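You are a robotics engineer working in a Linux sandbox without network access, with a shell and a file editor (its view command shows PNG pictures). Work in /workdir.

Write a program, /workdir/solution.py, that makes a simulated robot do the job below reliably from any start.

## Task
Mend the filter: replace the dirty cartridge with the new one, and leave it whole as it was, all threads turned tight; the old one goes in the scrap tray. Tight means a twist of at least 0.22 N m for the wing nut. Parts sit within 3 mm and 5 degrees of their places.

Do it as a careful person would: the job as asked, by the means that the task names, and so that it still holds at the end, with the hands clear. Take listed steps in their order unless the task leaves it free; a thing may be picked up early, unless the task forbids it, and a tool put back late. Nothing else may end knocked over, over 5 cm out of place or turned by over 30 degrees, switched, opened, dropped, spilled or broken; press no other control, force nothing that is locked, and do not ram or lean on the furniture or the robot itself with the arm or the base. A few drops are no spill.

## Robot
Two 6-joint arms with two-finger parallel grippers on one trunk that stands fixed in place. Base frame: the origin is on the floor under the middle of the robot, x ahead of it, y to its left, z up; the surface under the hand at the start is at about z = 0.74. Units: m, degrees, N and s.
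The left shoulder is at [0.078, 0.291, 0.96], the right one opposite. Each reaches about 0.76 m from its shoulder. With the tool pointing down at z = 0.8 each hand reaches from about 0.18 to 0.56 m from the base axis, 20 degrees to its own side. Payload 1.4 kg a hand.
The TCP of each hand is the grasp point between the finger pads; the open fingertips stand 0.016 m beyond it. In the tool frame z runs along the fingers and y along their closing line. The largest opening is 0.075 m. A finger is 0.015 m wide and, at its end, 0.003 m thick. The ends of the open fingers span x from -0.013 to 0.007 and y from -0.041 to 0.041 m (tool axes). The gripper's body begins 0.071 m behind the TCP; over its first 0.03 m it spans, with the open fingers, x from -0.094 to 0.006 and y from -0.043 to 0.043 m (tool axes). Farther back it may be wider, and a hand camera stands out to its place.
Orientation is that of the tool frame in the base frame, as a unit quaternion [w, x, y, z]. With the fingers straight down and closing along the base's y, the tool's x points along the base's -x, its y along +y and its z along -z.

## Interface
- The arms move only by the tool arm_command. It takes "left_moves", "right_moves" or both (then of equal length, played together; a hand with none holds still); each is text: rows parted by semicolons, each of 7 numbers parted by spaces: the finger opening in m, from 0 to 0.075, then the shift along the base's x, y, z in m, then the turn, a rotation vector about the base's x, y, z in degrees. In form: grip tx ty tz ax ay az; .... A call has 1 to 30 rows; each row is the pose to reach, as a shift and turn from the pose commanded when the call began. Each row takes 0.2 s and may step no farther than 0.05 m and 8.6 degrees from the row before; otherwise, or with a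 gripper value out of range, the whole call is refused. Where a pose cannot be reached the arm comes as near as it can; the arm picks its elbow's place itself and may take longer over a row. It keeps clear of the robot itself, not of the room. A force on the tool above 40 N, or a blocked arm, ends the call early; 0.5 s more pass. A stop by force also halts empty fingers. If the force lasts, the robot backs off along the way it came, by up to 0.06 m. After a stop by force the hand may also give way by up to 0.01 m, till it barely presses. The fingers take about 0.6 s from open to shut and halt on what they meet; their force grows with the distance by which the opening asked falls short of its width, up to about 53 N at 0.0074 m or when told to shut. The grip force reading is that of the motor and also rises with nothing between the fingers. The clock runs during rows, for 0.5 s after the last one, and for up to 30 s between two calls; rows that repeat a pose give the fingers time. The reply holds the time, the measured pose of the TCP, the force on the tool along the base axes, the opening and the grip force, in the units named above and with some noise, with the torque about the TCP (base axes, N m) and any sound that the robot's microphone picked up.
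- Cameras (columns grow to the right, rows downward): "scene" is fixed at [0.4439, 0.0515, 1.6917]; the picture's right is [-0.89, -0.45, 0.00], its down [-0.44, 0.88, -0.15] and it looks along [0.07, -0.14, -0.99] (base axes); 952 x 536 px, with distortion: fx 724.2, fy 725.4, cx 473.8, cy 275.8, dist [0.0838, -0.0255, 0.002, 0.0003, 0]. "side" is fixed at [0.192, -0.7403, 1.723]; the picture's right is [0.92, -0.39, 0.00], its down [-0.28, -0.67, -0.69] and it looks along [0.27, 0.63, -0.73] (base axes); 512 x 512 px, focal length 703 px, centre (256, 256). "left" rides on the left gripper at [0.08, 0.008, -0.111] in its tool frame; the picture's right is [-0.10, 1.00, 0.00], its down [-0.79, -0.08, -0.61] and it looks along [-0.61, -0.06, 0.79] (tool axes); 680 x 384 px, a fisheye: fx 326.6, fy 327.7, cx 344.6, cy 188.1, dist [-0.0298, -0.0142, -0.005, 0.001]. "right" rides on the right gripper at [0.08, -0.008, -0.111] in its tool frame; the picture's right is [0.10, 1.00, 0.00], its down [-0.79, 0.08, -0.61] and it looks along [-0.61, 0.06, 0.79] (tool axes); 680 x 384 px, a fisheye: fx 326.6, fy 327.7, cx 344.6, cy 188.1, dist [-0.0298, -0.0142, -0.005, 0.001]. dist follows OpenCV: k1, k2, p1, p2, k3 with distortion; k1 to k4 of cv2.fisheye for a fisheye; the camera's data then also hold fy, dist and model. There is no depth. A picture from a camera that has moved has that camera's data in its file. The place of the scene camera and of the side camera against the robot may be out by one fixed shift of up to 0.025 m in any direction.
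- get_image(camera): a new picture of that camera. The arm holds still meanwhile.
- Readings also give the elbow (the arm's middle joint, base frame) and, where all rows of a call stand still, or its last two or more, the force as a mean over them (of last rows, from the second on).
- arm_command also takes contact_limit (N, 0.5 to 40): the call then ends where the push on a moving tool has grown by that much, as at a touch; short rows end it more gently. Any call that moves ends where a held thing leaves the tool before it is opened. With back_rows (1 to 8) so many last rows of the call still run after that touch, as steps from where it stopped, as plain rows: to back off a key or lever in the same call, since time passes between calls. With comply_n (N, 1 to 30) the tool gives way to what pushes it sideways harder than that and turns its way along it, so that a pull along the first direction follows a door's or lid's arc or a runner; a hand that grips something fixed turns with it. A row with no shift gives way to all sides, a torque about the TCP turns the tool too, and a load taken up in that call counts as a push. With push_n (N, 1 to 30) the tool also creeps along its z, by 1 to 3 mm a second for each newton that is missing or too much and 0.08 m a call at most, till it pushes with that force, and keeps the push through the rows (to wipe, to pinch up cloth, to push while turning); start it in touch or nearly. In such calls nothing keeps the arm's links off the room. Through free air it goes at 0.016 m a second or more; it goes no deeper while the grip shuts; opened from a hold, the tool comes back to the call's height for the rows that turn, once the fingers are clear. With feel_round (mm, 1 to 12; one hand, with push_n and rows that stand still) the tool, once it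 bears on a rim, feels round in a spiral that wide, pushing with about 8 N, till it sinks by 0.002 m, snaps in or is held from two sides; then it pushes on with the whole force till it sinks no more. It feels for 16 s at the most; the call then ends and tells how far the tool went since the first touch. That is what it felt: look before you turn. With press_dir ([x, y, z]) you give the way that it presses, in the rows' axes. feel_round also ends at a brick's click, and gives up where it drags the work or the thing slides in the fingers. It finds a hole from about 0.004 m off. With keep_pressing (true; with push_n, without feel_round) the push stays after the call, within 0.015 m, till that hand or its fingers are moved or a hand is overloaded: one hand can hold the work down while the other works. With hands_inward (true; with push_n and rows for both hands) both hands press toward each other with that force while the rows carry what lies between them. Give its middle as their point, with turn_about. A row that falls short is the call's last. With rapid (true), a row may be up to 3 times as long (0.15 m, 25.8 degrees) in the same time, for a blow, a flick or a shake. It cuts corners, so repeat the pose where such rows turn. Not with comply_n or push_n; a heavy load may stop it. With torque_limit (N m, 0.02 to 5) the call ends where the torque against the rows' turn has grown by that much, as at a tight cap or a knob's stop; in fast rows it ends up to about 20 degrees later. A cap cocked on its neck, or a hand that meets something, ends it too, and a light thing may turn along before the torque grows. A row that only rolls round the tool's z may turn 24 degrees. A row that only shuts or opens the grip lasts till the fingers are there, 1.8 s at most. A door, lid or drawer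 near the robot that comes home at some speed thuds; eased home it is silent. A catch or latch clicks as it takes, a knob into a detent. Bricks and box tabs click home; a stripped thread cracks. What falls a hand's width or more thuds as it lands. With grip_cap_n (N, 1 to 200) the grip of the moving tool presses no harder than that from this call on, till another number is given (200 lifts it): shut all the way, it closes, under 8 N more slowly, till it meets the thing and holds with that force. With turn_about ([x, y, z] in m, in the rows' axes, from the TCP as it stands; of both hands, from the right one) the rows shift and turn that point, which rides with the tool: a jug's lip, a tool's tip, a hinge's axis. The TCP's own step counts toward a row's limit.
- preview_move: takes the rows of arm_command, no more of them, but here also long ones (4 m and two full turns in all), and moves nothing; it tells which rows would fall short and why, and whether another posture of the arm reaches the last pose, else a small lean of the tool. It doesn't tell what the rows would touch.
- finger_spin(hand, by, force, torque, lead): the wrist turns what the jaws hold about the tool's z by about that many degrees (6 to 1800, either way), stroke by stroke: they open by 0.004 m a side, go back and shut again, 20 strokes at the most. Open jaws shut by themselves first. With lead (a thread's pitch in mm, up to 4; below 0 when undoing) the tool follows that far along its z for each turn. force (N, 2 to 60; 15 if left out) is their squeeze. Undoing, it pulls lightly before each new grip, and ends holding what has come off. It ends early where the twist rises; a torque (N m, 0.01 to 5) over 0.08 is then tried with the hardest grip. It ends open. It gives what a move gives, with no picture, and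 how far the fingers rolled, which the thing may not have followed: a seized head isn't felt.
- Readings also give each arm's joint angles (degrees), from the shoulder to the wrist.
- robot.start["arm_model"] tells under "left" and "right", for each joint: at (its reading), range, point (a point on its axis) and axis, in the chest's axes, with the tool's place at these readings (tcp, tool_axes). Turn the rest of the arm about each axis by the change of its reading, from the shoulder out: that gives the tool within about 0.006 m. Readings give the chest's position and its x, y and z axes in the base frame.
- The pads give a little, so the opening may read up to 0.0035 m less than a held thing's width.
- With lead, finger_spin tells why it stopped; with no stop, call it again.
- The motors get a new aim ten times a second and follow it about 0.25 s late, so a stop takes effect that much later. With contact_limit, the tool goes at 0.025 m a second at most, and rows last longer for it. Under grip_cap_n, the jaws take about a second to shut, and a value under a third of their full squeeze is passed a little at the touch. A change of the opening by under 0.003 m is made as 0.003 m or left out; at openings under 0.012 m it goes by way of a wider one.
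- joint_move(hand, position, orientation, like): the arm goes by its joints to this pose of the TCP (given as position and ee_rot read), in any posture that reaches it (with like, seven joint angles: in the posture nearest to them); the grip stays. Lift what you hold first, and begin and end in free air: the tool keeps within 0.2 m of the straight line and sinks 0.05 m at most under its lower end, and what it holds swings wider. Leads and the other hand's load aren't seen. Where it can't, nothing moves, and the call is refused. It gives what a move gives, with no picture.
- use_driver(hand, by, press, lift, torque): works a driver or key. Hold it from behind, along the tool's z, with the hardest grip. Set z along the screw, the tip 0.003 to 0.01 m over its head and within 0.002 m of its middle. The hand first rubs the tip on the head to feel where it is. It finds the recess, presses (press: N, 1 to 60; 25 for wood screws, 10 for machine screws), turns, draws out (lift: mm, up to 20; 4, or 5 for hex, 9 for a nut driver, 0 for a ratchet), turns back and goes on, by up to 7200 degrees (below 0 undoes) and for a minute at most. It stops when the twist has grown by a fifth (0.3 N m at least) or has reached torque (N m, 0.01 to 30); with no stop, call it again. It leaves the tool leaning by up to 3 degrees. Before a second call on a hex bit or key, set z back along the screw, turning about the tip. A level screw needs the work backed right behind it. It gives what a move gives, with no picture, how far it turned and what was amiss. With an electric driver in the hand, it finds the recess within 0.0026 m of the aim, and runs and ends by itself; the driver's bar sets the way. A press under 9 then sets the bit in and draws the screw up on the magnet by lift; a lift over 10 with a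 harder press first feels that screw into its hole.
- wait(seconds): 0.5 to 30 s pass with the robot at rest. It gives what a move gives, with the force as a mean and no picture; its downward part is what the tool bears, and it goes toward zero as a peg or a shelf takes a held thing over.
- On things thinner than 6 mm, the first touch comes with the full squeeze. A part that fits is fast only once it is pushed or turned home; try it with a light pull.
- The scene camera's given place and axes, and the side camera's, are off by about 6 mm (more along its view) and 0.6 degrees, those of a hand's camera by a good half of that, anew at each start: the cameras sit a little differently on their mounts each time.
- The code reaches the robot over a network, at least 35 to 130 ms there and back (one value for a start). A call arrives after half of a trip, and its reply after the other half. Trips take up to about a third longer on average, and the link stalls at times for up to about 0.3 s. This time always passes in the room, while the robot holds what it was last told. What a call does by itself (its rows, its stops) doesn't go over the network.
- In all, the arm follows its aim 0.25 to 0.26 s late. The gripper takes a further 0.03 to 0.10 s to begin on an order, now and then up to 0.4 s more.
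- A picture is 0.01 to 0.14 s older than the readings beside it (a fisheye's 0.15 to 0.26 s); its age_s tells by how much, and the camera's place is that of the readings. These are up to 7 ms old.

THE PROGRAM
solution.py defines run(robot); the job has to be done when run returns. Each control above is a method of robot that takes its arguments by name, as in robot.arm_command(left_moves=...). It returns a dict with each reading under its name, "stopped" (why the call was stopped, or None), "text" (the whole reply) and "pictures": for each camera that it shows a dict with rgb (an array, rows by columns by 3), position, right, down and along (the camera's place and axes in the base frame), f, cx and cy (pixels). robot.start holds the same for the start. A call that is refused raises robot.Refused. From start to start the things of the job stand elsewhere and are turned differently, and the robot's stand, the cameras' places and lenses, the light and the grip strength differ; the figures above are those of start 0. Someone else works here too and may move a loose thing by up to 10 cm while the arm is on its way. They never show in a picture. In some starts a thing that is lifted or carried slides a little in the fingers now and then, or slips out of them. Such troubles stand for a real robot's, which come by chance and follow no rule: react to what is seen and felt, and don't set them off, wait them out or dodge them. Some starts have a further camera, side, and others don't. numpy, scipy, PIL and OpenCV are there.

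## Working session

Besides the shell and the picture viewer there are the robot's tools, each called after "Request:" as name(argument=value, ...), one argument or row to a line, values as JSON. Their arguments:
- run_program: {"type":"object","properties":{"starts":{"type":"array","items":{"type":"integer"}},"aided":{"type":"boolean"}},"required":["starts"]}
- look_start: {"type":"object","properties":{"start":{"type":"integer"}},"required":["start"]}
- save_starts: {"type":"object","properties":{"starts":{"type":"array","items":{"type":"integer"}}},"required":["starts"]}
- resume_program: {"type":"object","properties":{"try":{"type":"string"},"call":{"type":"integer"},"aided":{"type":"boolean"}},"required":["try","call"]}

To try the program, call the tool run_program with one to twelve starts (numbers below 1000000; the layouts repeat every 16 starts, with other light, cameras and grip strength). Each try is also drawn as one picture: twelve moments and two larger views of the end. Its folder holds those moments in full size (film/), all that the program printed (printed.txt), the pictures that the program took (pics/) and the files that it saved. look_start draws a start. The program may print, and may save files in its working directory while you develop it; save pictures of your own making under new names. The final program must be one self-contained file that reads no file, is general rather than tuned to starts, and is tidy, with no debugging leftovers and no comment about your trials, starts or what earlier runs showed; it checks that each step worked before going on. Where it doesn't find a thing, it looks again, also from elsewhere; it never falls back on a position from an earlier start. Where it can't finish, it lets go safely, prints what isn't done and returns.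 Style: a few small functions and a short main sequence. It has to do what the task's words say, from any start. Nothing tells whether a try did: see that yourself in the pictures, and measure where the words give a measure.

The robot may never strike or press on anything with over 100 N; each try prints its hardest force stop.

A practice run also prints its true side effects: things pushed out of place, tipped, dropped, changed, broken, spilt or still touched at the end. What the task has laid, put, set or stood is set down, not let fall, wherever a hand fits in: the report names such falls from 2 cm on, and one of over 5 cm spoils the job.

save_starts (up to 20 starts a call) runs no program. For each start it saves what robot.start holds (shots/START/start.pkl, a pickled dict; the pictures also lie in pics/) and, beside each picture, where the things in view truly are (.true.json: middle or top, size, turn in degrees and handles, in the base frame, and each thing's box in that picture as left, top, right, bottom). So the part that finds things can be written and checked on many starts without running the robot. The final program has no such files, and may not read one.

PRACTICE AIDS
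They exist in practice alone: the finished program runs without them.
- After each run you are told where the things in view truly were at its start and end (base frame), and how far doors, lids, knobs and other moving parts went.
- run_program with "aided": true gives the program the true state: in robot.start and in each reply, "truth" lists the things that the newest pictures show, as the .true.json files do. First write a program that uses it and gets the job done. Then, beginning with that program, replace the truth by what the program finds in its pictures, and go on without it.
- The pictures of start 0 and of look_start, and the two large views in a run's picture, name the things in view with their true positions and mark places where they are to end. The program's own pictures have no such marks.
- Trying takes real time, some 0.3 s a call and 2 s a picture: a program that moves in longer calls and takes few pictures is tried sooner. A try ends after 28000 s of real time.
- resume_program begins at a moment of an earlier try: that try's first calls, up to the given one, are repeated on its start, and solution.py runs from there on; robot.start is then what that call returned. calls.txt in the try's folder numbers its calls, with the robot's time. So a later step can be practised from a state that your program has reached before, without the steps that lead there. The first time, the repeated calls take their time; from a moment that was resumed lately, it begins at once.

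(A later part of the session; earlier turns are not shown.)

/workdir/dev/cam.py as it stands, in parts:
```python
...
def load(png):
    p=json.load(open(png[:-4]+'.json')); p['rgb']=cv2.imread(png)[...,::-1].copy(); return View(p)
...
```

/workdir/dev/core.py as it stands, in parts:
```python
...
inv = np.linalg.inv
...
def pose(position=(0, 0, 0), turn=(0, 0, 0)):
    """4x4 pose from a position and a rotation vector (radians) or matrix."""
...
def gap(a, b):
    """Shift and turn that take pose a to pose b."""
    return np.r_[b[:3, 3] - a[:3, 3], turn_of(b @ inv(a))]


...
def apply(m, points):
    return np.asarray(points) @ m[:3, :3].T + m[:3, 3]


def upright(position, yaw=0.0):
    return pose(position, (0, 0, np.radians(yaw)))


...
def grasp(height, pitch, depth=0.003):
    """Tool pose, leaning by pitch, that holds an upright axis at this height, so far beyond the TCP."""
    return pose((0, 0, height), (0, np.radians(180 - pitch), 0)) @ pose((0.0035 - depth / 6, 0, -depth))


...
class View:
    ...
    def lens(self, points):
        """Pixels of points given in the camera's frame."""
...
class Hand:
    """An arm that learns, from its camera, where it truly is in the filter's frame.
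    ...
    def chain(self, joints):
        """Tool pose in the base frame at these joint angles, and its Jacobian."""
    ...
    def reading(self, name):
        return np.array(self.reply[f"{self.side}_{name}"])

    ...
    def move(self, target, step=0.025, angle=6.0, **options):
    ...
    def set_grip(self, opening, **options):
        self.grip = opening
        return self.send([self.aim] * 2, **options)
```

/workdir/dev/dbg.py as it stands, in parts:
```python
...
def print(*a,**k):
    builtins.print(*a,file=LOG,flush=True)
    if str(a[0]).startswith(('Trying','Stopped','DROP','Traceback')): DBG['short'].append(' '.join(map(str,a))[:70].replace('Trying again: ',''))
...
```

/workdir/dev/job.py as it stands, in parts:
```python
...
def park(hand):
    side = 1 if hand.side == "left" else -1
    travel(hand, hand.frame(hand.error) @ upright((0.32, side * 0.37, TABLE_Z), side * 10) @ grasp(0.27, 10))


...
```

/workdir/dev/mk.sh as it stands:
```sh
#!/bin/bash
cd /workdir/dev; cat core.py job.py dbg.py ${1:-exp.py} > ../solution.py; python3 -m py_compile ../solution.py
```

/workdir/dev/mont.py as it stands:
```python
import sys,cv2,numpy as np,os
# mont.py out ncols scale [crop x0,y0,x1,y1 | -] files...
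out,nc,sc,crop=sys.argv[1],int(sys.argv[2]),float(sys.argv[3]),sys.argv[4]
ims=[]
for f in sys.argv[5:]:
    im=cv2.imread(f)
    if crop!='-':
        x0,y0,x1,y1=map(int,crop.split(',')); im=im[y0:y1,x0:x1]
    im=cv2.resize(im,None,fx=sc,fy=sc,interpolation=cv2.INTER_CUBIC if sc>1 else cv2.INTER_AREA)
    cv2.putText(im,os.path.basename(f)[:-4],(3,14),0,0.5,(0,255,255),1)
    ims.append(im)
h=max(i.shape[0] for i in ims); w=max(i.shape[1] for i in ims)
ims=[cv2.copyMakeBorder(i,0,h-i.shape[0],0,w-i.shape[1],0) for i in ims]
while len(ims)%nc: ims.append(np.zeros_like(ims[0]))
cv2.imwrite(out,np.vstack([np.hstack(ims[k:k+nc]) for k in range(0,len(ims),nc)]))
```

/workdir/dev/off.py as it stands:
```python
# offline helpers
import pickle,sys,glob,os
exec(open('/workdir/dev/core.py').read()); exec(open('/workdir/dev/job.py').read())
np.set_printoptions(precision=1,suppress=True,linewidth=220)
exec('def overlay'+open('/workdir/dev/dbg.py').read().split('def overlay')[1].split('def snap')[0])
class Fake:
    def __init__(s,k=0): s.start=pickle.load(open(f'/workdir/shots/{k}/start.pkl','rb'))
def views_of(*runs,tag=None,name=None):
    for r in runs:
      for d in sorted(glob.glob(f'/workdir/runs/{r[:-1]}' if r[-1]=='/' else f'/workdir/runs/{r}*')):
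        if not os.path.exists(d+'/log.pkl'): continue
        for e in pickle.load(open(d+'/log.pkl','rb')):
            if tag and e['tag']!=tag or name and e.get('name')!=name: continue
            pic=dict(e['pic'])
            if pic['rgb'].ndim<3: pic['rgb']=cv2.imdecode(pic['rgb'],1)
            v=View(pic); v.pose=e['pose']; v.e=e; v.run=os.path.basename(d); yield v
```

```bash
cd /workdir/runs; sed -n 20,75p 016_start26/log.txt | cut -c1-210 | sed -n 1,32p; ls 016_start26/d02*; python3 /workdir/dev/mont.py /tmp/m.png 3 0.45 - 016_start26/d0188* 016_start26/d0205* 016_start26/d023*  016_start26/d0249* 016_start26/d0263* 016_start26/d027*
```

```text
  [152] nut wing nut [  0.    0.  116.1] yaw 128 tilt 0.0 share [0.56] marks 0.28 true [0.0, -0.0, 126.0, 37.0, 0] err [0.  0.  0.1] 
  [165] nut wing nut [  0.    0.  116.6] yaw 130 tilt 0.0 share [0.56] marks 0.28 true [0.0, -0.0, 127.0, -141.0, 0] err [ 0.   0.  -0.4] 
  [181] nut wing nut [  0.    0.  117.3] yaw 125 tilt 0.0 share [0.57] marks 0.29 true [0.0, -0.0, 128.0, 34.0, 0] err [ 0.   0.  -0.7] 
  [188] hold wing nut [  2.2  -0.9 117. ] yaw 39 tilt 2.0 share [0.54, 0.52] marks 0.28 true [0.0, -0.0, 128.0, 130.0, 0] err [ 1.9 -1.1 -1.1] moved [-3.1 -2.7 -0.   0.9 -2.2  1. ] open 38.7 F[ 0.9 -0.4 -4.1] T
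  [198] nut wing nut [  0.    0.  117.8] yaw 130 tilt 0.0 share [0.57] marks 0.28 true [0.0, -0.0, 128.0, -141.0, 0] err [ 0.   0.  -0.2] 
  [205] hold wing nut [  2.   -0.6 119.4] yaw 40 tilt 0.8 share [0.56, 0.55] marks 0.28 true [0.0, -0.0, 131.0, -50.0, 0] err [ 2.  -0.8 -1.6] moved [-1.8 -1.5  0.   0.2 -0.7  1.2] open 38.5 F[ 5.1 -3.3 -1.4] T
     # 214 arm_command ['stopped in row 12 (left hand): the held thing left the tool; the commanded pose is now the measured one']
     stroke 1 lead 0 False stopped in row 12 (left hand): the held thing left the tool; open 7.3 F[ 7.4 -4.4  1.9] Tz 0.06
  [217] nut wing nut [  0.    0.  117.5] yaw 40 tilt 0.0 share [0.5] marks 0.25 true [0.0, -0.0, 129.0, -50.0, 0] err [ 0.   0.  -1.5] 
     # 222 arm_command ['stopped in row 7 (left hand): the held thing left the tool; the commanded pose is now the measured one']
     stroke 1 lead 0 False stopped in row 7 (left hand): the held thing left the tool;  open 0.0 F[ 4.9 -2.8  0.8] Tz 0.04
  [231] nut wing nut [  0.    0.  118.1] yaw 175 tilt 0.0 share [0.46] marks 0.31 true [0.0, -0.0, 128.0, -96.0, 0] err [0.  0.  0.1] 
     stroke 1 lead 0 False missed open 59.2 F[-0.4 12.   8.8] Tz -0.04
Trying again: fell short.
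  [238] spot wing nut [  0.7  -0.3 117.9] yaw 148 tilt 0.2 share [0.6] marks 0.38 true [0.0, -0.0, 128.0, -122.0, 0] err [ 0.6 -0.2 -0.1] 
  [242] nut wing nut [  0.    0.  117.7] yaw 148 tilt 0.0 share [0.61] marks 0.26 true [0.0, -0.0, 128.0, -122.0, 0] err [ 0.   0.  -0.3] 
     stroke 1 lead 6 True  open 38.3 F[-2.3  1.8 -5.5] Tz -0.09
  [249] hold wing nut [  0.3  -0.5 118.3] yaw -6 tilt 1.6 share [0.5, 0.5] marks 0.35 true [0.0, -0.0, 128.0, -92.0, 0] err [ 0.2 -0.3  0.3] moved [-1.4 -1.6  1.1  0.9 -0.4 -1.9] open 38.3 F[ 3.4 -1.1 -5.8] Tz 
  [253] nut wing nut [  0.    0.  117.5] yaw -2 tilt 0.0 share [0.44] marks 0.24 true [0.0, -0.0, 128.0, -91.0, 0] err [ 0.   0.  -0.5] 
     # 258 arm_command REFUSED row 1 steps farther than a row can; nothing moved
Trying again: row 1 steps farther than a row can; nothing moved.
  [263] spot wing nut [  0.3  -0.5 118.2] yaw -0 tilt 0.6 share [0.57] marks 0.42 true [0.0, -0.0, 128.0, -91.0, 0] err [ 0.2 -0.5  0.2] 
  [267] nut wing nut [  0.    0.  118.2] yaw -1 tilt 0.0 share [0.48] marks 0.24 true [0.0, -0.0, 128.0, -91.0, 0] err [0.  0.  0.2] 
     stroke 1 lead 6 False  open 16.1 F[ 9.4 -5.5  0.3] Tz -0.01
     # 274 arm_command ['heard: thud']
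  [276] nut wing nut [  0.    0.  118.2] yaw 109 tilt 0.0 share [0.03] marks 0.26 true [74.0, 3.0, 10.0, 58.0, 0] err [-74.   -3.  118.2] 
Trying again: the wing nut is not to be seen on the stud.
  [278] spot wing nut None share [0.06, 0.05] marks 0.30 true [74.0, 3.0, 10.0, 58.0, 0] 
  [280] spot wing nut None share [0.03, 0.02] marks 0.27 true [74.0, 3.0, 10.0, 58.0, 0] 
  [284] spot wing nut None share [0.03, 0.02] marks 0.20 true [74.0, 3.0, 10.0, 58.0, 0] 
  [287] spot wing nut None share [0.28, 0.27, 0.2, 0.09] marks 0.54 true [74.0, 3.0, 10.0, 58.0, 0] 
  [290] spot wing nut None share [0.0] marks 0.53 true [74.0, 3.0, 10.0, 58.0, 0] 
016_start26/d0205_hold_wing.jpg
016_start26/d0238_spot_wing.jpg
016_start26/d0242_nut_wing.jpg
016_start26/d0249_hold_wing.jpg
016_start26/d0263_spot_wing.jpg
016_start26/d0276_nut_wing.jpg
016_start26/d0278_spot_wing.jpg
016_start26/d0280_spot_wing.jpg
016_start26/d0284_spot_wing.jpg
016_start26/d0287_spot_wing.jpg
016_start26/d0290_spot_wing.jpg
016_start26/d0293_spot_wing.jpg
016_start26/d0296_spot_wing.jpg
016_start26/d0299_spot_wing.jpg
```

View /tmp/m.png

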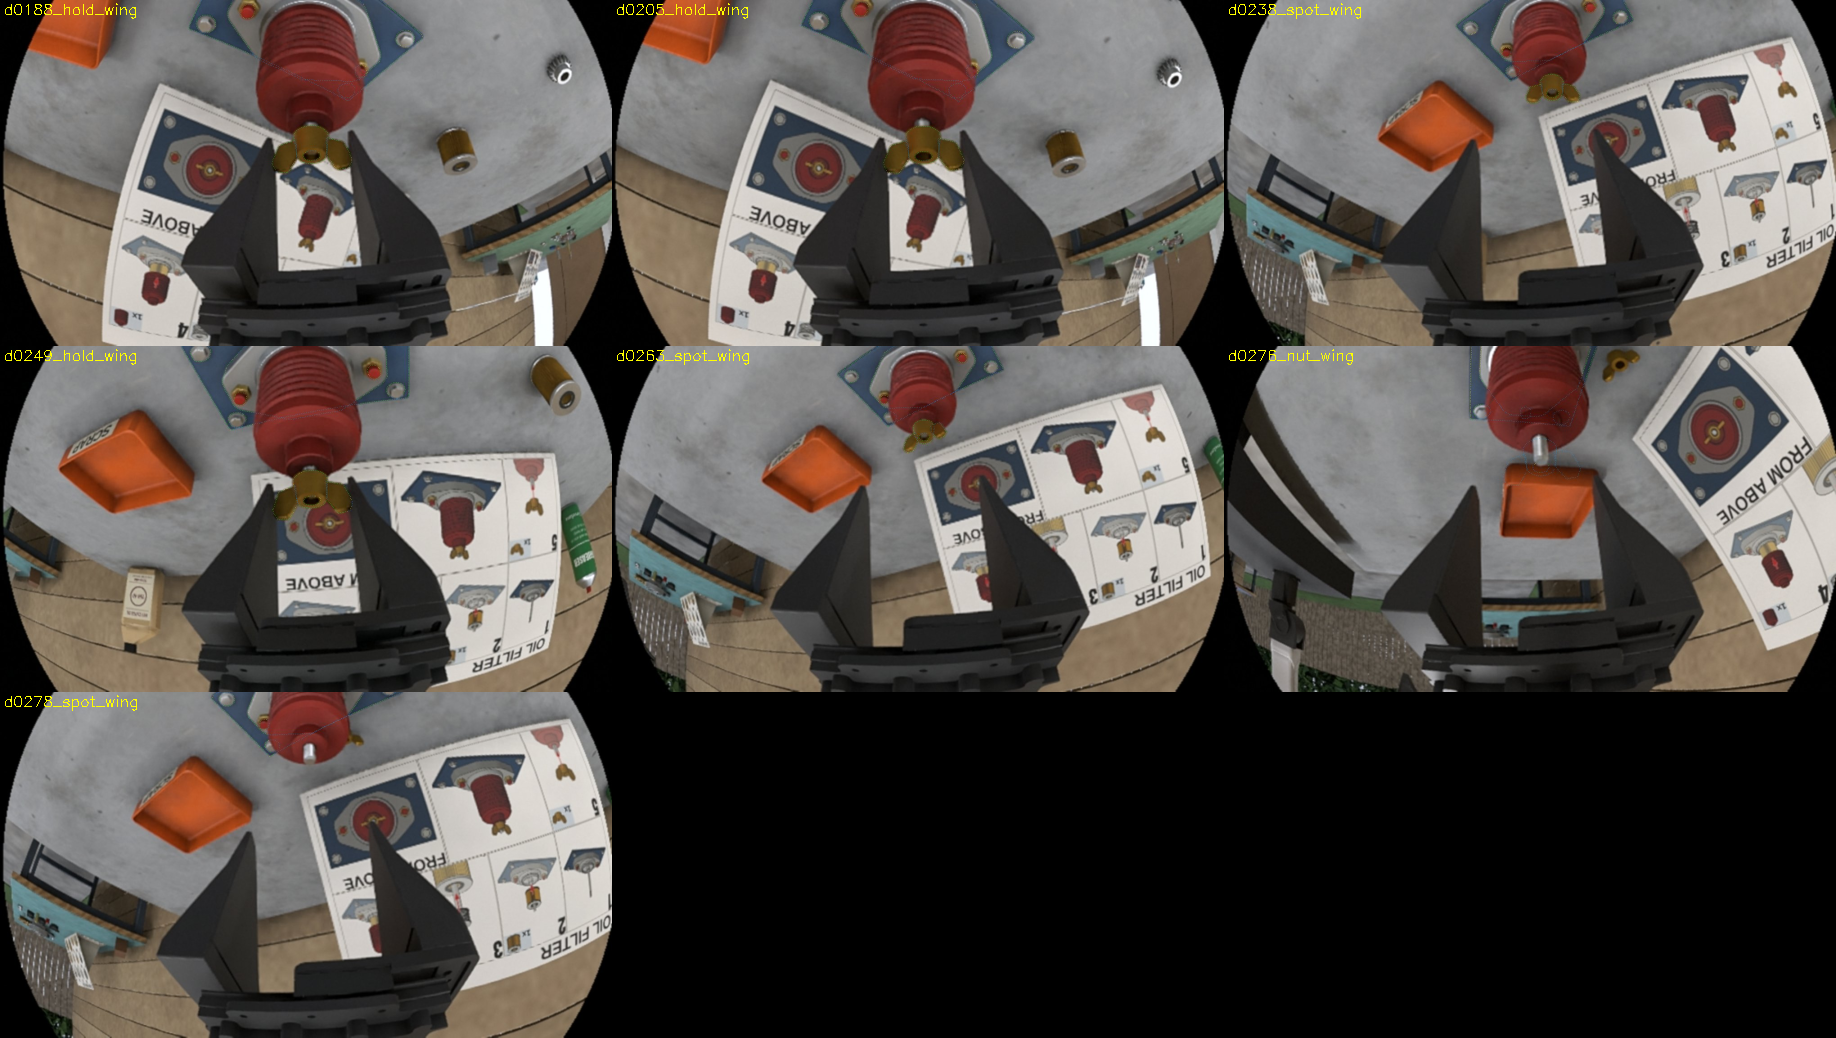

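```bash
cd /workdir/runs; grep -A16 "DROP cover" 016_start22/log.txt | cut -c1-190; grep -A14 "DROP cover" 016_start26/log.txt | cut -c1-170; grep -A14 "DROP cover" 016_start23/log.txt | tail -12 | cut -c1-170; ls 016_start22/film | head -3; ls 016_start22/*cover* 016_start26/*cover* | tr '\n' ' ' | cut -c1-1200
```

```text
DROP cover [-190.  -81.  147.]
Trying again: the held thing left the tool.
  [315] spot cover None share [0.0] marks 0.60 true [-302.0, 104.0, 32.0, -153.0, 90] 
  [318] spot cover None share [0.0] marks 0.45 true [-302.0, 104.0, 32.0, -153.0, 90] 
  [322] spot cover None share [0.09, 0.07, 0.04, 0.0] marks 0.25 true [-302.0, 104.0, 32.0, -153.0, 90] 
  [325] spot cover None share [0.0] marks 0.53 true [-302.0, 104.0, 32.0, -153.0, 90] 
  [328] spot cover None share [0.24, 0.17, 0.14, 0.1] marks 0.55 true [-302.0, 104.0, 32.0, -153.0, 90] 
  [331] spot cover None share [0.14, 0.14, 0.12, 0.11] marks 0.62 true [-302.0, 104.0, 32.0, -153.0, 90] 
  [334] spot cover None share [0.0] marks 0.34 true [-302.0, 104.0, 32.0, -153.0, 90] 
  [337] spot cover [-321.2  140.3   33.3] yaw -63 tilt 90.2 share [0.39, 0.15, 0.09, 0.0] marks 0.44 true [-302.0, 104.0, 32.0, -153.0, 90] err [-0.8  0.2  1.2] 
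  [337] chose [(0, 1)] at [-301.   100.6   37.4] yaw-heading -19 pitch -40 roll 0 room 70
  [341] spot cover [-323.2  141.7   35.9] yaw -63 tilt 89.6 share [0.46] marks 0.36 true [-302.0, 104.0, 32.0, -153.0, 90] err [-2.9  1.5  4.1] 
Trying again: the fingers do not get down beside the cover.
  [353] spot cover [-321.5  139.    34.3] yaw -64 tilt 91.5 share [0.56] marks 0.57 true [-302.0, 104.0, 32.0, -153.0, 90] err [-1.5 -1.3  1.3] 
  [353] chose [(0, 12)] at [-302.5  102.1   35.4] yaw-heading -20 pitch 12 roll -14 room 89
  [357] spot cover [-322.1  140.2   34.5] yaw -63 tilt 91.1 share [0.42, 0.42, 0.17, 0.16] marks 0.39 true [-302.0, 104.0, 32.0, -153.0, 90] err [-1.7  0.2  1.8] 
Trying again: the fingers do not get down beside the cover.
DROP cover [-125.  -58.  159.]
Trying again: the held thing left the tool.
  [378] spot cover None share [0.23, 0.23, 0.15, 0.14] marks 0.61 true [-292.0, -93.0, 38.0, -78.0, 139] 
  [381] spot cover None share [0.14, 0.12, 0.05, 0.01] marks 0.54 true [-292.0, -93.0, 38.0, -78.0, 139] 
  [385] spot cover None share [0.32, 0.25, 0.15, 0.14] marks 0.33 true [-292.0, -93.0, 38.0, -78.0, 139] 
  [388] spot cover [-304.9 -136.2   30.6] yaw 70 tilt 87.5 share [0.4, 0.21, 0.16, 0.0] marks 0.54 true [-292.0, -93.0, 38.0, -78.0, 139] err [ 0.8 -5.2 -5.7] 
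  [388] chose [(0, 2)] at [-288.1  -90.    32.1] yaw-heading -46 pitch 48 roll 14 room 168
  [392] spot cover None share [0.2, 0.06, 0.05, 0.04] marks 0.13 true [-292.0, -92.0, 38.0, -78.0, 138] 
Trying again: the cover is no longer where it was.
  [396] spot cover [-304.7 -133.8   31.3] yaw 73 tilt 85.1 share [0.36, 0.33, 0.21, 0.16] marks 0.58 true [-293.0, -92.0, 38.0, -78.0, 138] err [ 0.1 -3.2 -3.2] 
  [396] chose [(0, 5)] at [-290.3  -86.9   35.2] yaw-heading -44 pitch 44 roll 0 room 179
  [400] spot cover None share [0.18, 0.06, 0.06, 0.04] marks 0.16 true [-293.0, -92.0, 38.0, -78.0, 138] 
Trying again: the cover is no longer where it was.
  [404] spot cover [-304.1 -134.8   31. ] yaw 73 tilt 85.8 share [0.36, 0.29, 0.21, 0.14] marks 0.55 true [-293.0, -92.0, 38.0, -78.0, 138] err [ 0.8 -4.2 -4. ] 
  [404] chose [(0, 4)] at [-289.7  -87.8   34. ] yaw-heading -44 pitch 48 roll -14 room 177
  [938] spot cover None share [0.12, 0.11, 0.1, 0.0] marks 0.62 true [-297.0, -48.0, 33.0, -87.0, 90] 
  [942] spot cover None share [0.22, 0.11, 0.1, 0.08] marks 0.57 true [-297.0, -48.0, 33.0, -87.0, 90] 
  [945] spot cover None share [0.15, 0.14, 0.13, 0.12] marks 0.58 true [-297.0, -48.0, 33.0, -87.0, 90] 
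  [948] spot cover [-337.5  -50.1   30. ] yaw 1 tilt 92.0 share [0.46, 0.14, 0.11, 0.0] marks 0.54 true [-297.0, -48.0, 33.0, -87.0, 90] err [-0.1 -1.5 -4.4] 
  [948] chose [(0, 5)] at [-293.   -48.4   32.6] yaw-heading 63 pitch -39 roll -14 room 50
  [952] spot cover [-343.5  -46.8   32.5] yaw 2 tilt 90.7 share [0.37, 0.37, 0.08, 0.08] marks 0.16 true [-297.0, -48.0, 33.0, -87.0, 90] err [-6.   2.8 -0.9] 
Trying again: the cover is no longer where it was.
  [956] spot cover [-338.5  -48.7   30.9] yaw 1 tilt 91.0 share [0.35, 0.34, 0.15, 0.12] marks 0.57 true [-297.0, -48.0, 33.0, -87.0, 90] err [-1.  -0.2 -2.7] 
  [956] chose [(0, 6)] at [-297.   -48.7   32.4] yaw-heading 64 pitch 12 roll 14 room 109
  [960] spot cover None share [0.24, 0.08, 0.06, 0.02] marks 0.47 true [-297.0, -48.0, 33.0, -87.0, 90] 
Trying again: the cover is no longer where it was.
  [964] spot cover [-337.1  -50.8   28.7] yaw 2 tilt 90.6 share [0.39, 0.37, 0.14, 0.12] marks 0.55 true [-297.0, -48.0, 33.0, -87.0, 90] err [ 0.4 -1.6 -4.7] 
00_0s.png
01_21s.png
02_50s.png
016_start22/d0267_spot_cover.jpg 016_start22/d0271_spot_cover.jpg 016_start22/d0309_hold_cover.jpg 016_start22/d0315_spot_cover.jpg 016_start22/d0318_spot_cover.jpg 016_start22/d0322_spot_cover.jpg 016_start22/d0325_spot_cover.jpg 016_start22/d0328_spot_cover.jpg 016_start22/d0331_spot_cover.jpg 016_start22/d0334_spot_cover.jpg 016_start22/d0337_spot_cover.jpg 016_start22/d0341_spot_cover.jpg 016_start22/d0353_spot_cover.jpg 016_start22/d0357_spot_cover.jpg 016_start22/d0371_spot_cover.jpg 016_start26/d0324_spot_cover.jpg 016_start26/d0328_spot_cover.jpg 016_start26/d0373_hold_cover.jpg 016_start26/d0378_spot_cover.jpg 016_start26/d0381_spot_cover.jpg 016_start26/d0385_spot_cover.jpg 016_start26/d0388_spot_cover.jpg 016_start26/d0392_spot_cover.jpg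 016_start26/d0396_spot_cover.jpg 016_start26/d0400_spot_cover.jpg 016_start26/d0404_spot_cover.jpg 016_start26/d0408_spot_cover.jpg 016_start26/d0412_spot_cover.jpg 016_start26/d0416_spot_cover.jpg 016_start26/d0420_spot_cover.jpg 016_start26/d0424_spot_cover.jpg 016_start26/d0428_spot_cover.jpg 016_start26/d0432_spot_cover.jpg 016_start26/d0436_spot_cover.jpg 016_start26/d0440_spot_cover.jpg 016_start26/d0443_spot_cover.jpg 016_start26/
```

```bash
cd /workdir/runs; python3 /workdir/dev/mont.py /tmp/m.png 3 0.4 - 016_start22/d0337* 016_start22/d0341* 016_start22/d0357* 016_start26/d0388* 016_start26/d0392* 016_start23/d0948* 016_start23/d0952* 016_start23/d0960* 016_start22/d0334*; ls 016_start22/film | tail -3
```

```text
09_408s.png
10_504s.png
11_594s.png
```

View /tmp/m.png

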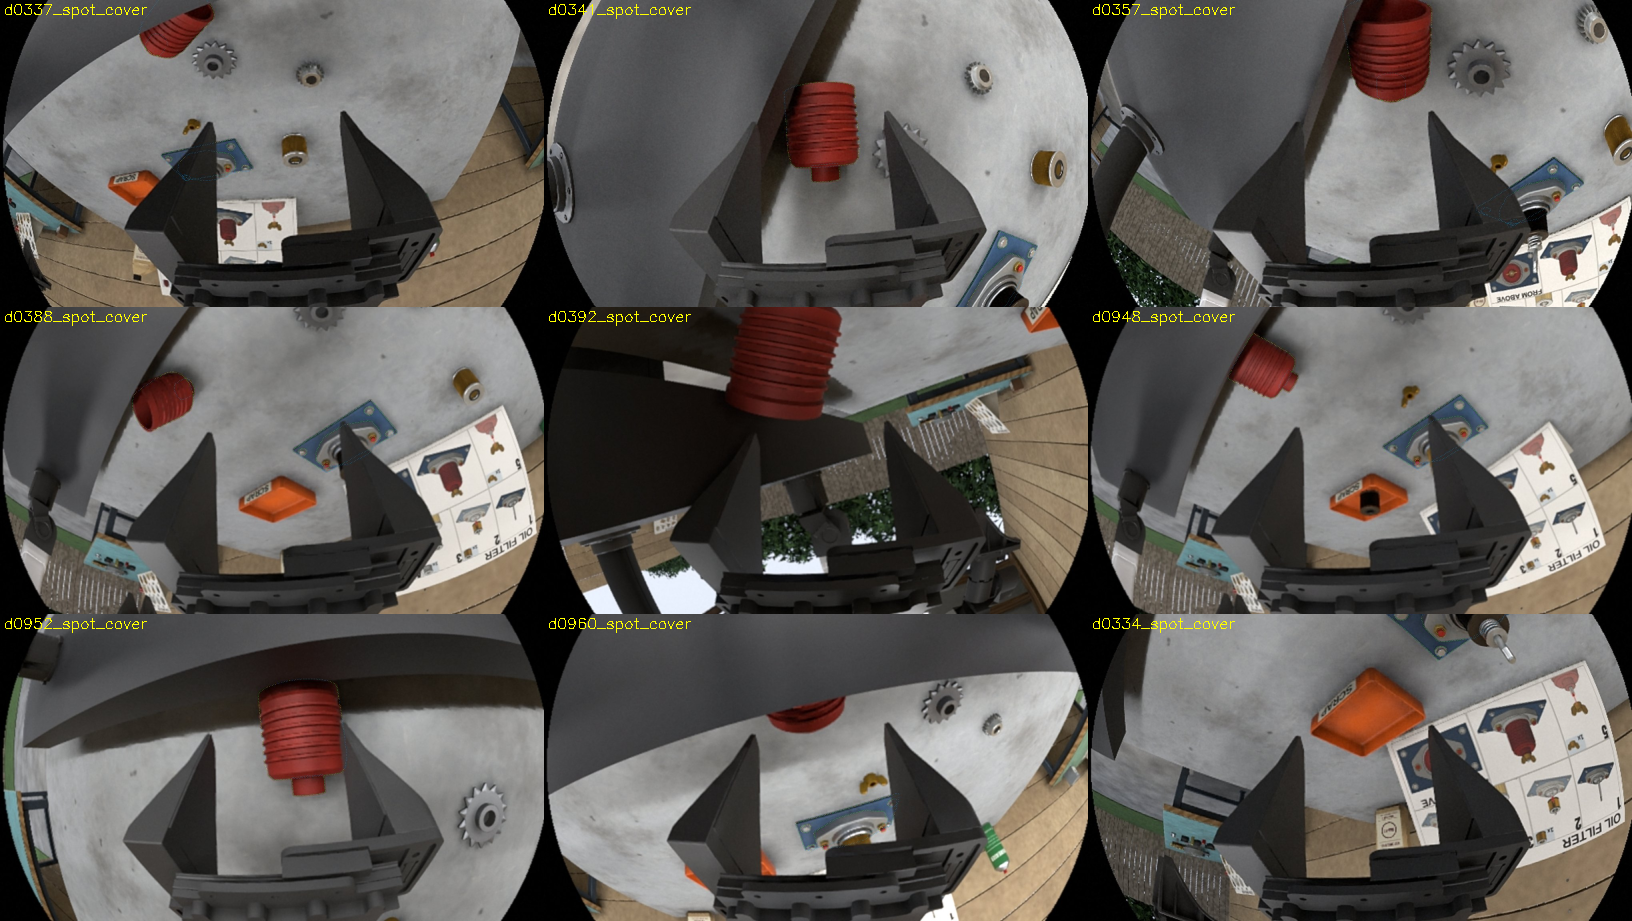

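```bash
cd /workdir/runs; python3 - <<'E'
import cv2,numpy as np
a=cv2.imread('016_start22/film/11_594s.png'); print(a.shape)
b=cv2.imread('/workdir/start0/pics/000_scene.png'); c=cv2.imread('/workdir/start0/pics/000_side.png')
h=536
ims=[cv2.resize(i,(int(i.shape[1]*h/i.shape[0]),h)) for i in (a,b,c)]
cv2.imwrite('/tmp/m.png',cv2.resize(np.hstack(ims),None,fx=0.8,fy=0.8))
E
python3 - <<'E'
import pickle
for k in range(0,16,3):
    s=pickle.load(open(f'/workdir/shots/{k}/start.pkl','rb')); print(k,s['chest position'],[k for k in s if k not in('pictures',)][:3], s['left_position'])
import json
t=json.load(open('/workdir/shots/0/pics/000_scene.true.json')); print([ (x['name'],x.get('centre',x.get('top')),x.get('size')) for x in (t if isinstance(t,list) else t['things'])])
E
```

```text
(400, 640, 3)
0 [-0.0, -0.0, 0.96] ['stopped', 'text', 'clock'] [0.3006, 0.1525, 1.0265]
3 [-0.0, 0.0001, 0.96] ['stopped', 'text', 'clock'] [0.2784, 0.1867, 1.0261]
6 [-0.0002, -0.0001, 0.96] ['stopped', 'text', 'clock'] [0.2517, 0.105, 1.0262]
9 [0.0, -0.0, 0.9597] ['stopped', 'text', 'clock'] [0.2862, 0.1713, 1.0269]
12 [-0.0, -0.0, 0.96] ['stopped', 'text', 'clock'] [0.29, 0.1668, 1.0268]
15 [-0.0001, -0.0001, 0.96] ['stopped', 'text', 'clock'] [0.2963, 0.1529, 1.0268]
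[('new cartridge', [0.562, 0.168, 0.762], [0.047, 0.047, 0.044]), ('finned filter cover', [0.5, 0.05, 0.81], [0.065, 0.065, 0.081]), ('wing nut', [0.5, 0.05, 0.861], [0.04, 0.019, 0.02]), ('scrap', [0.55, -0.18, 0.744], [0.144, 0.114]), ('front sprocket', [0.28, 0.17, 0.748], [0.063, 0.062, 0.016]), ('smallest silver gear', [0.34, 0.29, 0.749], [0.04, 0.039, 0.018]), ('scrap tray', [0.55, -0.18, 0.756], [0.15, 0.12, 0.032])]
```

View /tmp/m.png

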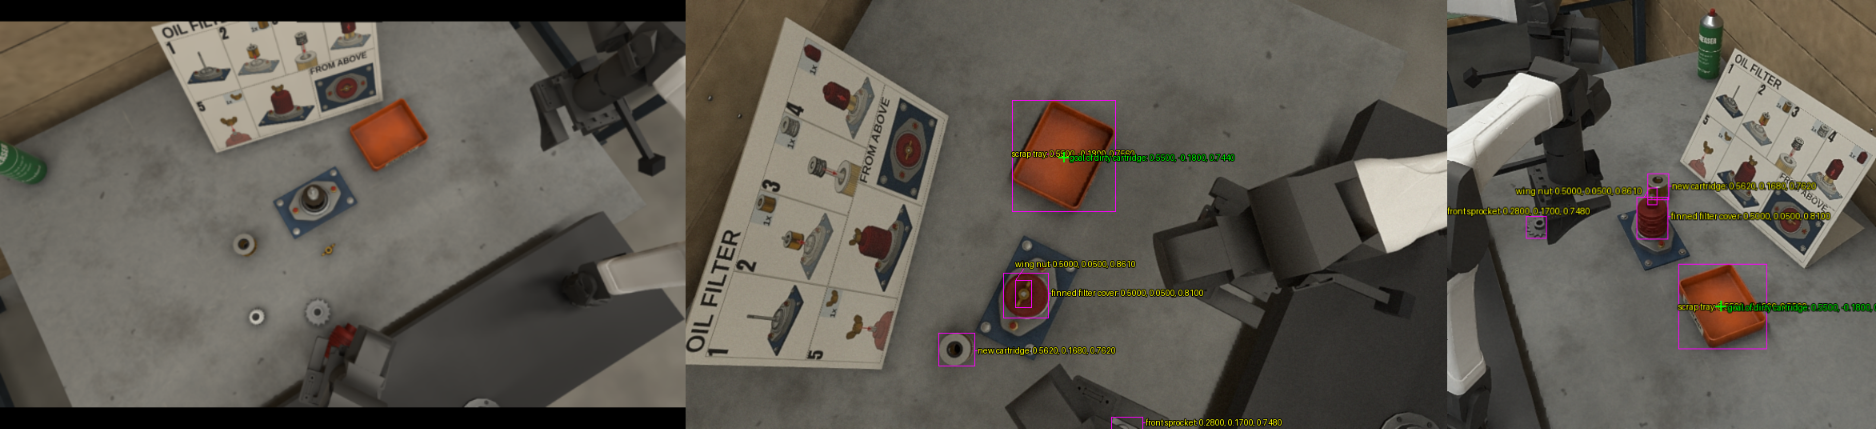

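```bash
cd /workdir/dev; cat > /tmp/w.py <<'E'
exec(open('/workdir/dev/off.py').read())
ims=[]
for run,ns in (('016_start23/',(952,960)),('016_start22/',(341,357)),('016_start26/',(388,392))):
  for v in views_of(run,tag='spot'):
    if v.e['n'] in ns:
        o=np.clip(v.rgb*1.6,0,255).astype(np.uint8).copy()
        for z,c in ((0,(255,0,0)),(0.04,(255,255,0)),(0.08,(0,255,0)),(0.12,(0,255,255))):
            P=np.array([(-0.338,y,z) for y in np.arange(-0.6,0.5,0.01)])
            for u in v.lens(apply(inv(v.pose),P)): cv2.circle(o,tuple(u.astype(int)),1,c,-1)
        ims.append(o)
cv2.imwrite('/tmp/m.png',cv2.resize(np.vstack([np.hstack(ims[:3]),np.hstack(ims[3:])]),None,fx=0.8,fy=0.8)[...,::-1])
E
python3 /tmp/w.py
```

```text
(no output)
```

View /tmp/m.png

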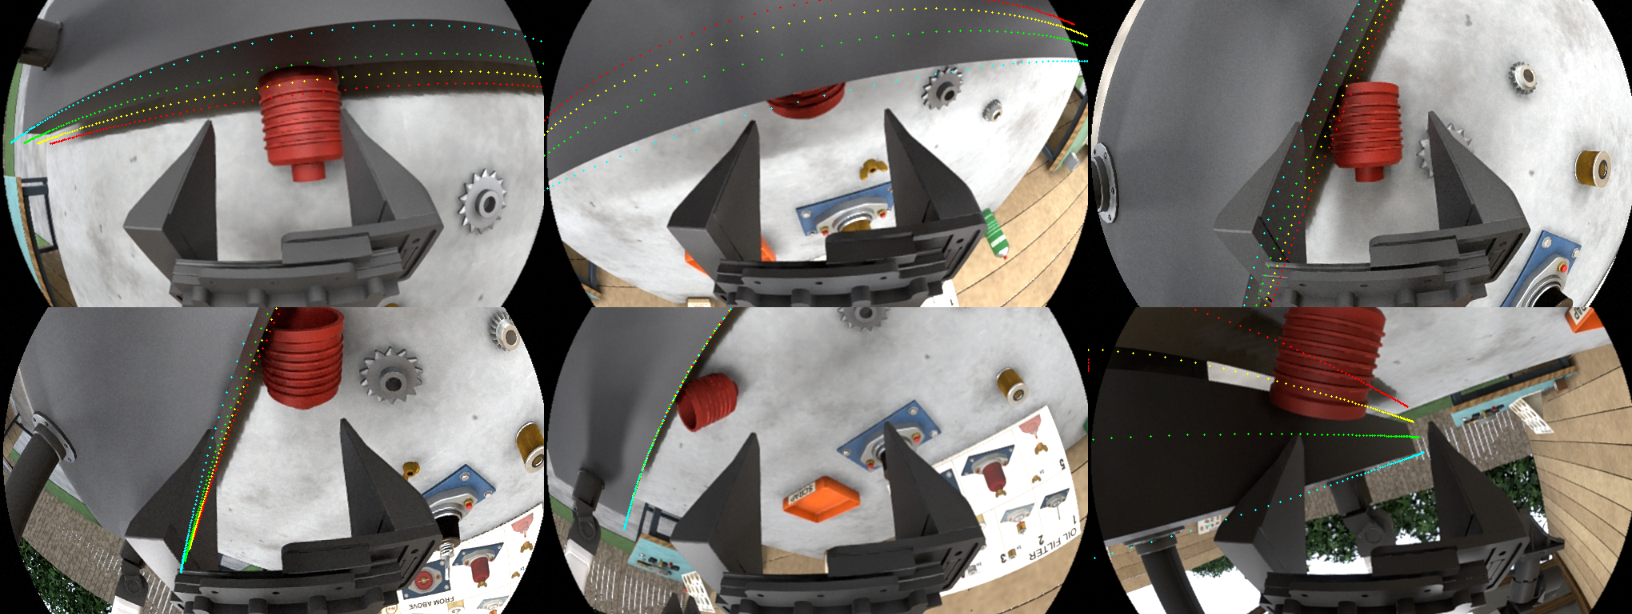

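```bash
cd /workdir/runs; f(){ grep -A$3 "DROP $2" 016_start$1/log.txt | tail -n +3 | sed -e 's/share \(\[[^],]*\)[^]]*\]/\1]/; s/marks [0-9.]* //; s/Trying again: //; s/yaw-heading/y-h/; s/ \+/ /g' | cut -c1-150; echo; }; f 18 wing 9; f 25 wing 8; f 20 wing 26; f 20 dirty 14; f 25 dirty 8
```

```text
 [217] spot wing nut None [0.23] true [-190.0, 115.0, 9.0, -130.0, 91] 
 [220] spot wing nut [-181.6 111.2 8.3] yaw 147 tilt 88.6 [0.37] true [-190.0, 115.0, 9.0, -130.0, 91] err [ 0.1 1.6 -0.4] 
 [220] chose [(1, 1)] at [-199.1 122.7 20.7] y-h -7 pitch 12 roll 0 room 105
 [224] spot wing nut [-183.6 107.5 9.3] yaw 141 tilt 89.3 [0.42] true [-190.0, 115.0, 9.0, -130.0, 91] err [-1.3 -1.2 0.4] 
the fingers do not get down beside the wing nut.
 [240] spot wing nut [-181.9 106. 9. ] yaw 135 tilt 90.7 [0.37] true [-190.0, 115.0, 9.0, -130.0, 91] err [ 1. -2. -0.1] 
 [240] chose [(0, 1)] at [-196.9 120.7 20.8] y-h -17 pitch 12 roll 0 room 103
 [244] spot wing nut [-183.8 106.7 8.5] yaw 141 tilt 86.6 [0.46] true [-190.0, 115.0, 9.0, -130.0, 91] err [-1.4 -1.8 0.1] 

 [212] spot wing nut None [0.24] true [-22.0, 11.0, 107.0, -67.0, 0] 
 [215] spot wing nut [ 63.4 139.1 20. ] yaw 101 tilt 180.0 [0.37] true [-22.0, 11.0, 107.0, -67.0, 0] err [ 85.4 128.1 -97. ] 
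 [215] chose [(0, 0)] at [ 61.4 149.4 24. ] y-h -68 pitch 50 roll 0 room 0
 [220] spot wing nut None [0.03] true [-22.0, 11.0, 107.0, -67.0, 0] 
the wing nut is no longer where it was.
 [224] spot wing nut None [0.27] true [-22.0, 11.0, 107.0, -67.0, 0] 
 [227] spot wing nut [ 57.1 133.8 20. ] yaw 107 tilt 180.0 [0.28] true [-22.0, 11.0, 107.0, -67.0, 0] err [ 79.1 122.8 -97. ] 

 [214] spot wing nut [-92.8 -31.7 20. ] yaw -2 tilt 180.0 [0.4] true [-94.0, -32.0, 10.0, 84.0, 180] err [ 1.2 0.3 -0. ] 
 [214] chose [(0, 0)] at [-103.3 -31.4 23.9] y-h 39 pitch 50 roll 0 room 42
 [218] spot wing nut [-95.1 -31.8 20. ] yaw -6 tilt 180.0 [0.41] true [-94.0, -32.0, 10.0, 84.0, 180] err [-1.1 0.2 -0. ] 
 # 229 arm_command ['stopped in row 2 (left hand): the held thing left the tool; the commanded pose is now the measured one']
the fingers missed the wing nut.
 [235] spot wing nut [-69.2 -27.1 8.3] yaw -130 tilt 92.1 [0.33] true [-74.0, -36.0, 8.0, 132.0, 101] err [-1.7 1.3 -0.1] 
 [235] chose [(0, 1)] at [-82.8 -43. 19.6] y-h 90 pitch 12 roll 0 room -2
 [239] spot wing nut [-65.9 -29.1 7.3] yaw -139 tilt 94.9 [0.53] true [-74.0, -36.0, 8.0, 132.0, 101] err [ 0.5 0.4 -1.6] 
the fingers do not get down beside the wing nut.
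 [252] spot wing nut [-65.8 -29.7 6.9] yaw -134 tilt 97.1 [0.4] true [-74.0, -36.0, 8.0, 132.0, 101] err [ 1.2 -0.7 -2.3] 
 [252] chose [(0, 1)] at [-82.7 -46.4 15.3] y-h -94 pitch -40 roll 0 room 31
 [257] spot wing nut [-65.8 -28.8 8.2] yaw -137 tilt 96.9 [0.57] true [-74.0, -36.0, 8.0, 132.0, 101] err [ 0.6 0.7 -1. ] 
the fingers do not get down beside the wing nut.
 [276] spot wing nut [-66.1 -28.5 7.9] yaw -137 tilt 96.7 [0.38] true [-74.0, -36.0, 8.0, 132.0, 101] err [ 0.4 1. -1.2] 
 [276] chose [(0, 3)] at [-84.2 -44.3 16.3] y-h 82 pitch 28 roll 0 room 12
 [280] spot wing nut [-66.4 -29.2 8.5] yaw -137 tilt 98.1 [0.54] true [-74.0, -36.0, 8.0, 132.0, 101] err [ 0.3 0.2 -1. ] 
the fingers missed the wing nut.
 [301] spot wing nut [-64.9 -35.4 8.4] yaw -127 tilt 87.7 [0.34] true [-70.0, -42.0, 8.0, 156.0, 101] err [-0.9 -1.4 0.8] 
 [301] chose [(0, 1)] at [-79.2 -54.6 19.6] y-h -85 pitch -40 roll 0 room 30
 [305] spot wing nut [-64.9 -32.5 9.3] yaw -113 tilt 97.5 [0.52] true [-70.0, -42.0, 8.0, 156.0, 101] err [ 0.9 0.5 -0. ] 
the left hand does not reach [-0.1 -0.1 0. ].
 [310] spot wing nut [-64.8 -32.6 9. ] yaw -114 tilt 98.4 [0.37] true [-70.0, -42.0, 8.0, 156.0, 101] err [ 0.7 0.5 -0.5] 
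 [310] chose [(0, 2)] at [-69.2 -41.3 16.8] y-h -77 pitch 28 roll 0 room -4
 [314] spot wing nut [-65.7 -35.4 7.3] yaw -113 tilt 99.8 [0.42] true [-70.0, -42.0, 8.0, 156.0, 101] err [ 0.2 -2.3 -2.4] 
the fingers do not get down beside the wing nut.

 [741] chose [(0, 0)] at [ 51.5 -232. 32.5] y-h -0 pitch 33 roll -0 room 49
the dirty cartridge is not in the fingers.
 [748] spot dirty cartridge None [0.18] true [-35.0, -144.0, 24.0, 146.0, 90] 
 [751] spot dirty cartridge None [0.14] true [-35.0, -144.0, 24.0, 146.0, 90] 
 [755] spot dirty cartridge None [0.22] true [-35.0, -144.0, 24.0, 146.0, 90] 
 [758] spot dirty cartridge None [0.21] true [-35.0, -144.0, 24.0, 146.0, 90] 
 [761] spot dirty cartridge None [0.27] true [-35.0, -144.0, 24.0, 146.0, 90] 
 [764] spot dirty cartridge None [0.25] true [-35.0, -144.0, 24.0, 146.0, 90] 
 [767] spot dirty cartridge [ -45.8 -163.2 20.2] yaw 58 tilt 88.5 [0.61] true [-35.0, -144.0, 24.0, 146.0, 90] err [ 1. -0.6 -3.2] 
 [767] chose [(0, 0)] at [ -36.3 -148.2 20.4] y-h 30 pitch 50 roll 0 room 44
 [771] spot dirty cartridge [ -48. -164.3 23.4] yaw 56 tilt 90.5 [0.5] true [-35.0, -144.0, 24.0, 146.0, 90] err [-0.7 -2. -0.8] 
the fingers do not get down beside the dirty cartridge.
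 [795] spot dirty cartridge [ -56.3 -160. 23.5] yaw 56 tilt 87.8 [0.44] true [-45.0, -138.0, 23.0, 147.0, 90] err [ 1.1 -3.9 1.4] 

 [581] chose [(0, 0)] at [ 49.4 -232.9 33.1] y-h 0 pitch 34 roll -0 room 52
the dirty cartridge is not in the fingers.
 [589] spot dirty cartridge None [0.25] true [28.0, -123.0, 24.0, -180.0, 90] 
 [591] spot dirty cartridge None [0.38] true [28.0, -123.0, 24.0, -180.0, 90] 
 [595] spot dirty cartridge None [0.37] true [28.0, -123.0, 24.0, -180.0, 90] 
 [598] spot dirty cartridge None [0.25] true [28.0, -123.0, 24.0, -180.0, 90] 
 [601] spot dirty cartridge None [0.36] true [28.0, -123.0, 24.0, -180.0, 90] 
```

```bash
cd /workdir/runs; python3 /workdir/dev/mont.py /tmp/m.png 3 0.42 - 016_start18/d0224* 016_start25/d0212* 016_start20/d0239* 016_start20/d0771* 016_start20/d0795* 016_start25/d0591* 016_start25/d0595* 016_start20/d0755* 016_start20/d0218*
```

```text
(no output)
```

View /tmp/m.png

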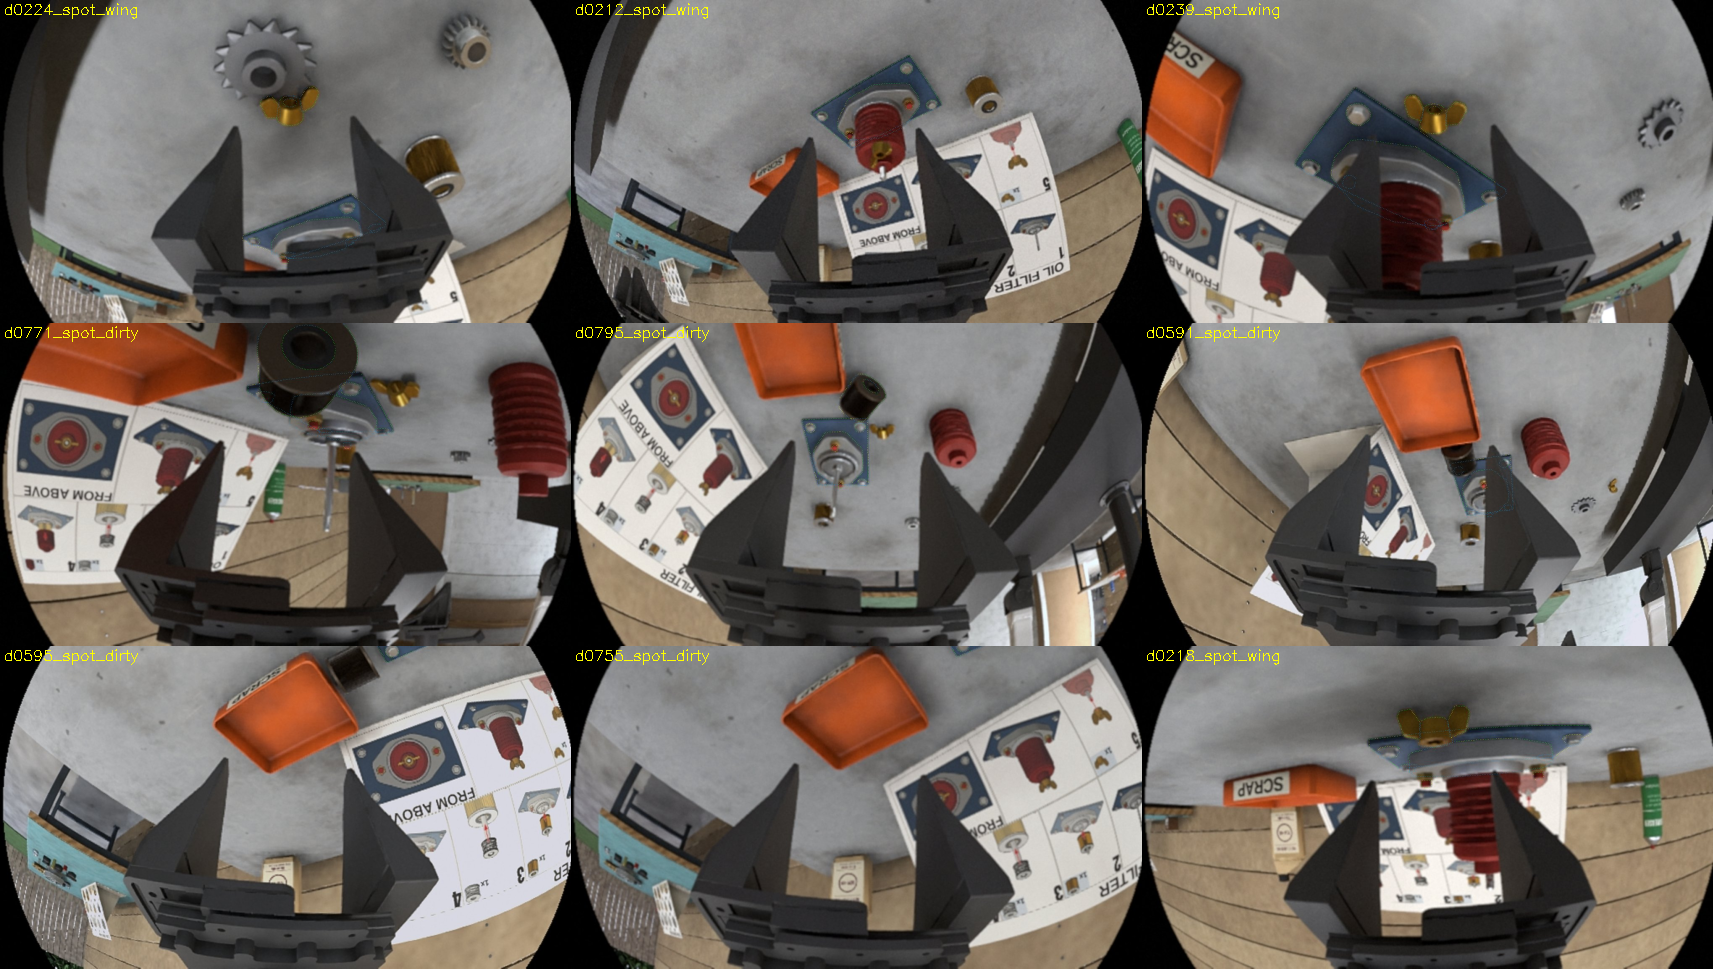

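```bash
cd /workdir/dev; cp core.py core_v4.py; cp job.py job_v4.py; cp dbg.py dbg_v4.py; cat > exp.py <<'E'
def run(robot):
    P=builtins.print
    hand=Hand(robot,'left'); right=Hand(robot,'right')
    park(right)
    def row(target):
        d=gap(hand.chain(hand.aim)[0],target)
        return " ".join(f"{v:.5f}" for v in (hand.grip,*d[:3],*np.degrees(d[3:])))
    def extra(r): return [l for l in r['text'].split('\n') if not l.startswith(('left_','right_','chest','clock','taken','truth'))]
    hand.set_grip(0.038)
    for y in (0.12,-0.05):
      for roll in (0,25):
        hand.move(upright((0.27,y,0.23),-90)@pose(turn=(np.radians(-roll),0,0))@grasp(0,15))
        out=[]
        for d in (0.07,0.05,0.04,0.03,0.02,0.0):
            t=upright((0.162+d,y,0.74+0.035),-90)@pose(turn=(np.radians(-roll),0,0))@grasp(0,15)
            r=robot.preview_move(left_moves=row(t)); out.append((d,' '.join(extra(r))[:150]))
        P(y,roll,t[:3,2].round(2).tolist())
        for o in out: P('   ',o)
    P(list(r.keys()))
    # unreachable: far ahead
    hand.move(upright((0.55,0.3,0.25),0)@grasp(0,20))
    a=hand.reading('position')
    r=robot.arm_command(left_moves=';'.join(f"0.038 {0.04*k} 0 0 0 0 0" for k in range(1,11))); P(a.tolist(),r['left_position'],r['stopped'],extra(r))
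    r=robot.arm_command(left_moves=';'.join(f"0.038 {-0.04*k} 0 0 0 0 0" for k in range(1,6))); P(r['left_position'],r['stopped'],extra(r))
    r=robot.arm_command(left_moves=';'.join(f"0.038 {-0.04*k} 0 0 0 0 0" for k in range(1,6))); P(r['left_position'],r['stopped'],extra(r))
E
./mk.sh
```

```text
(no output)
```

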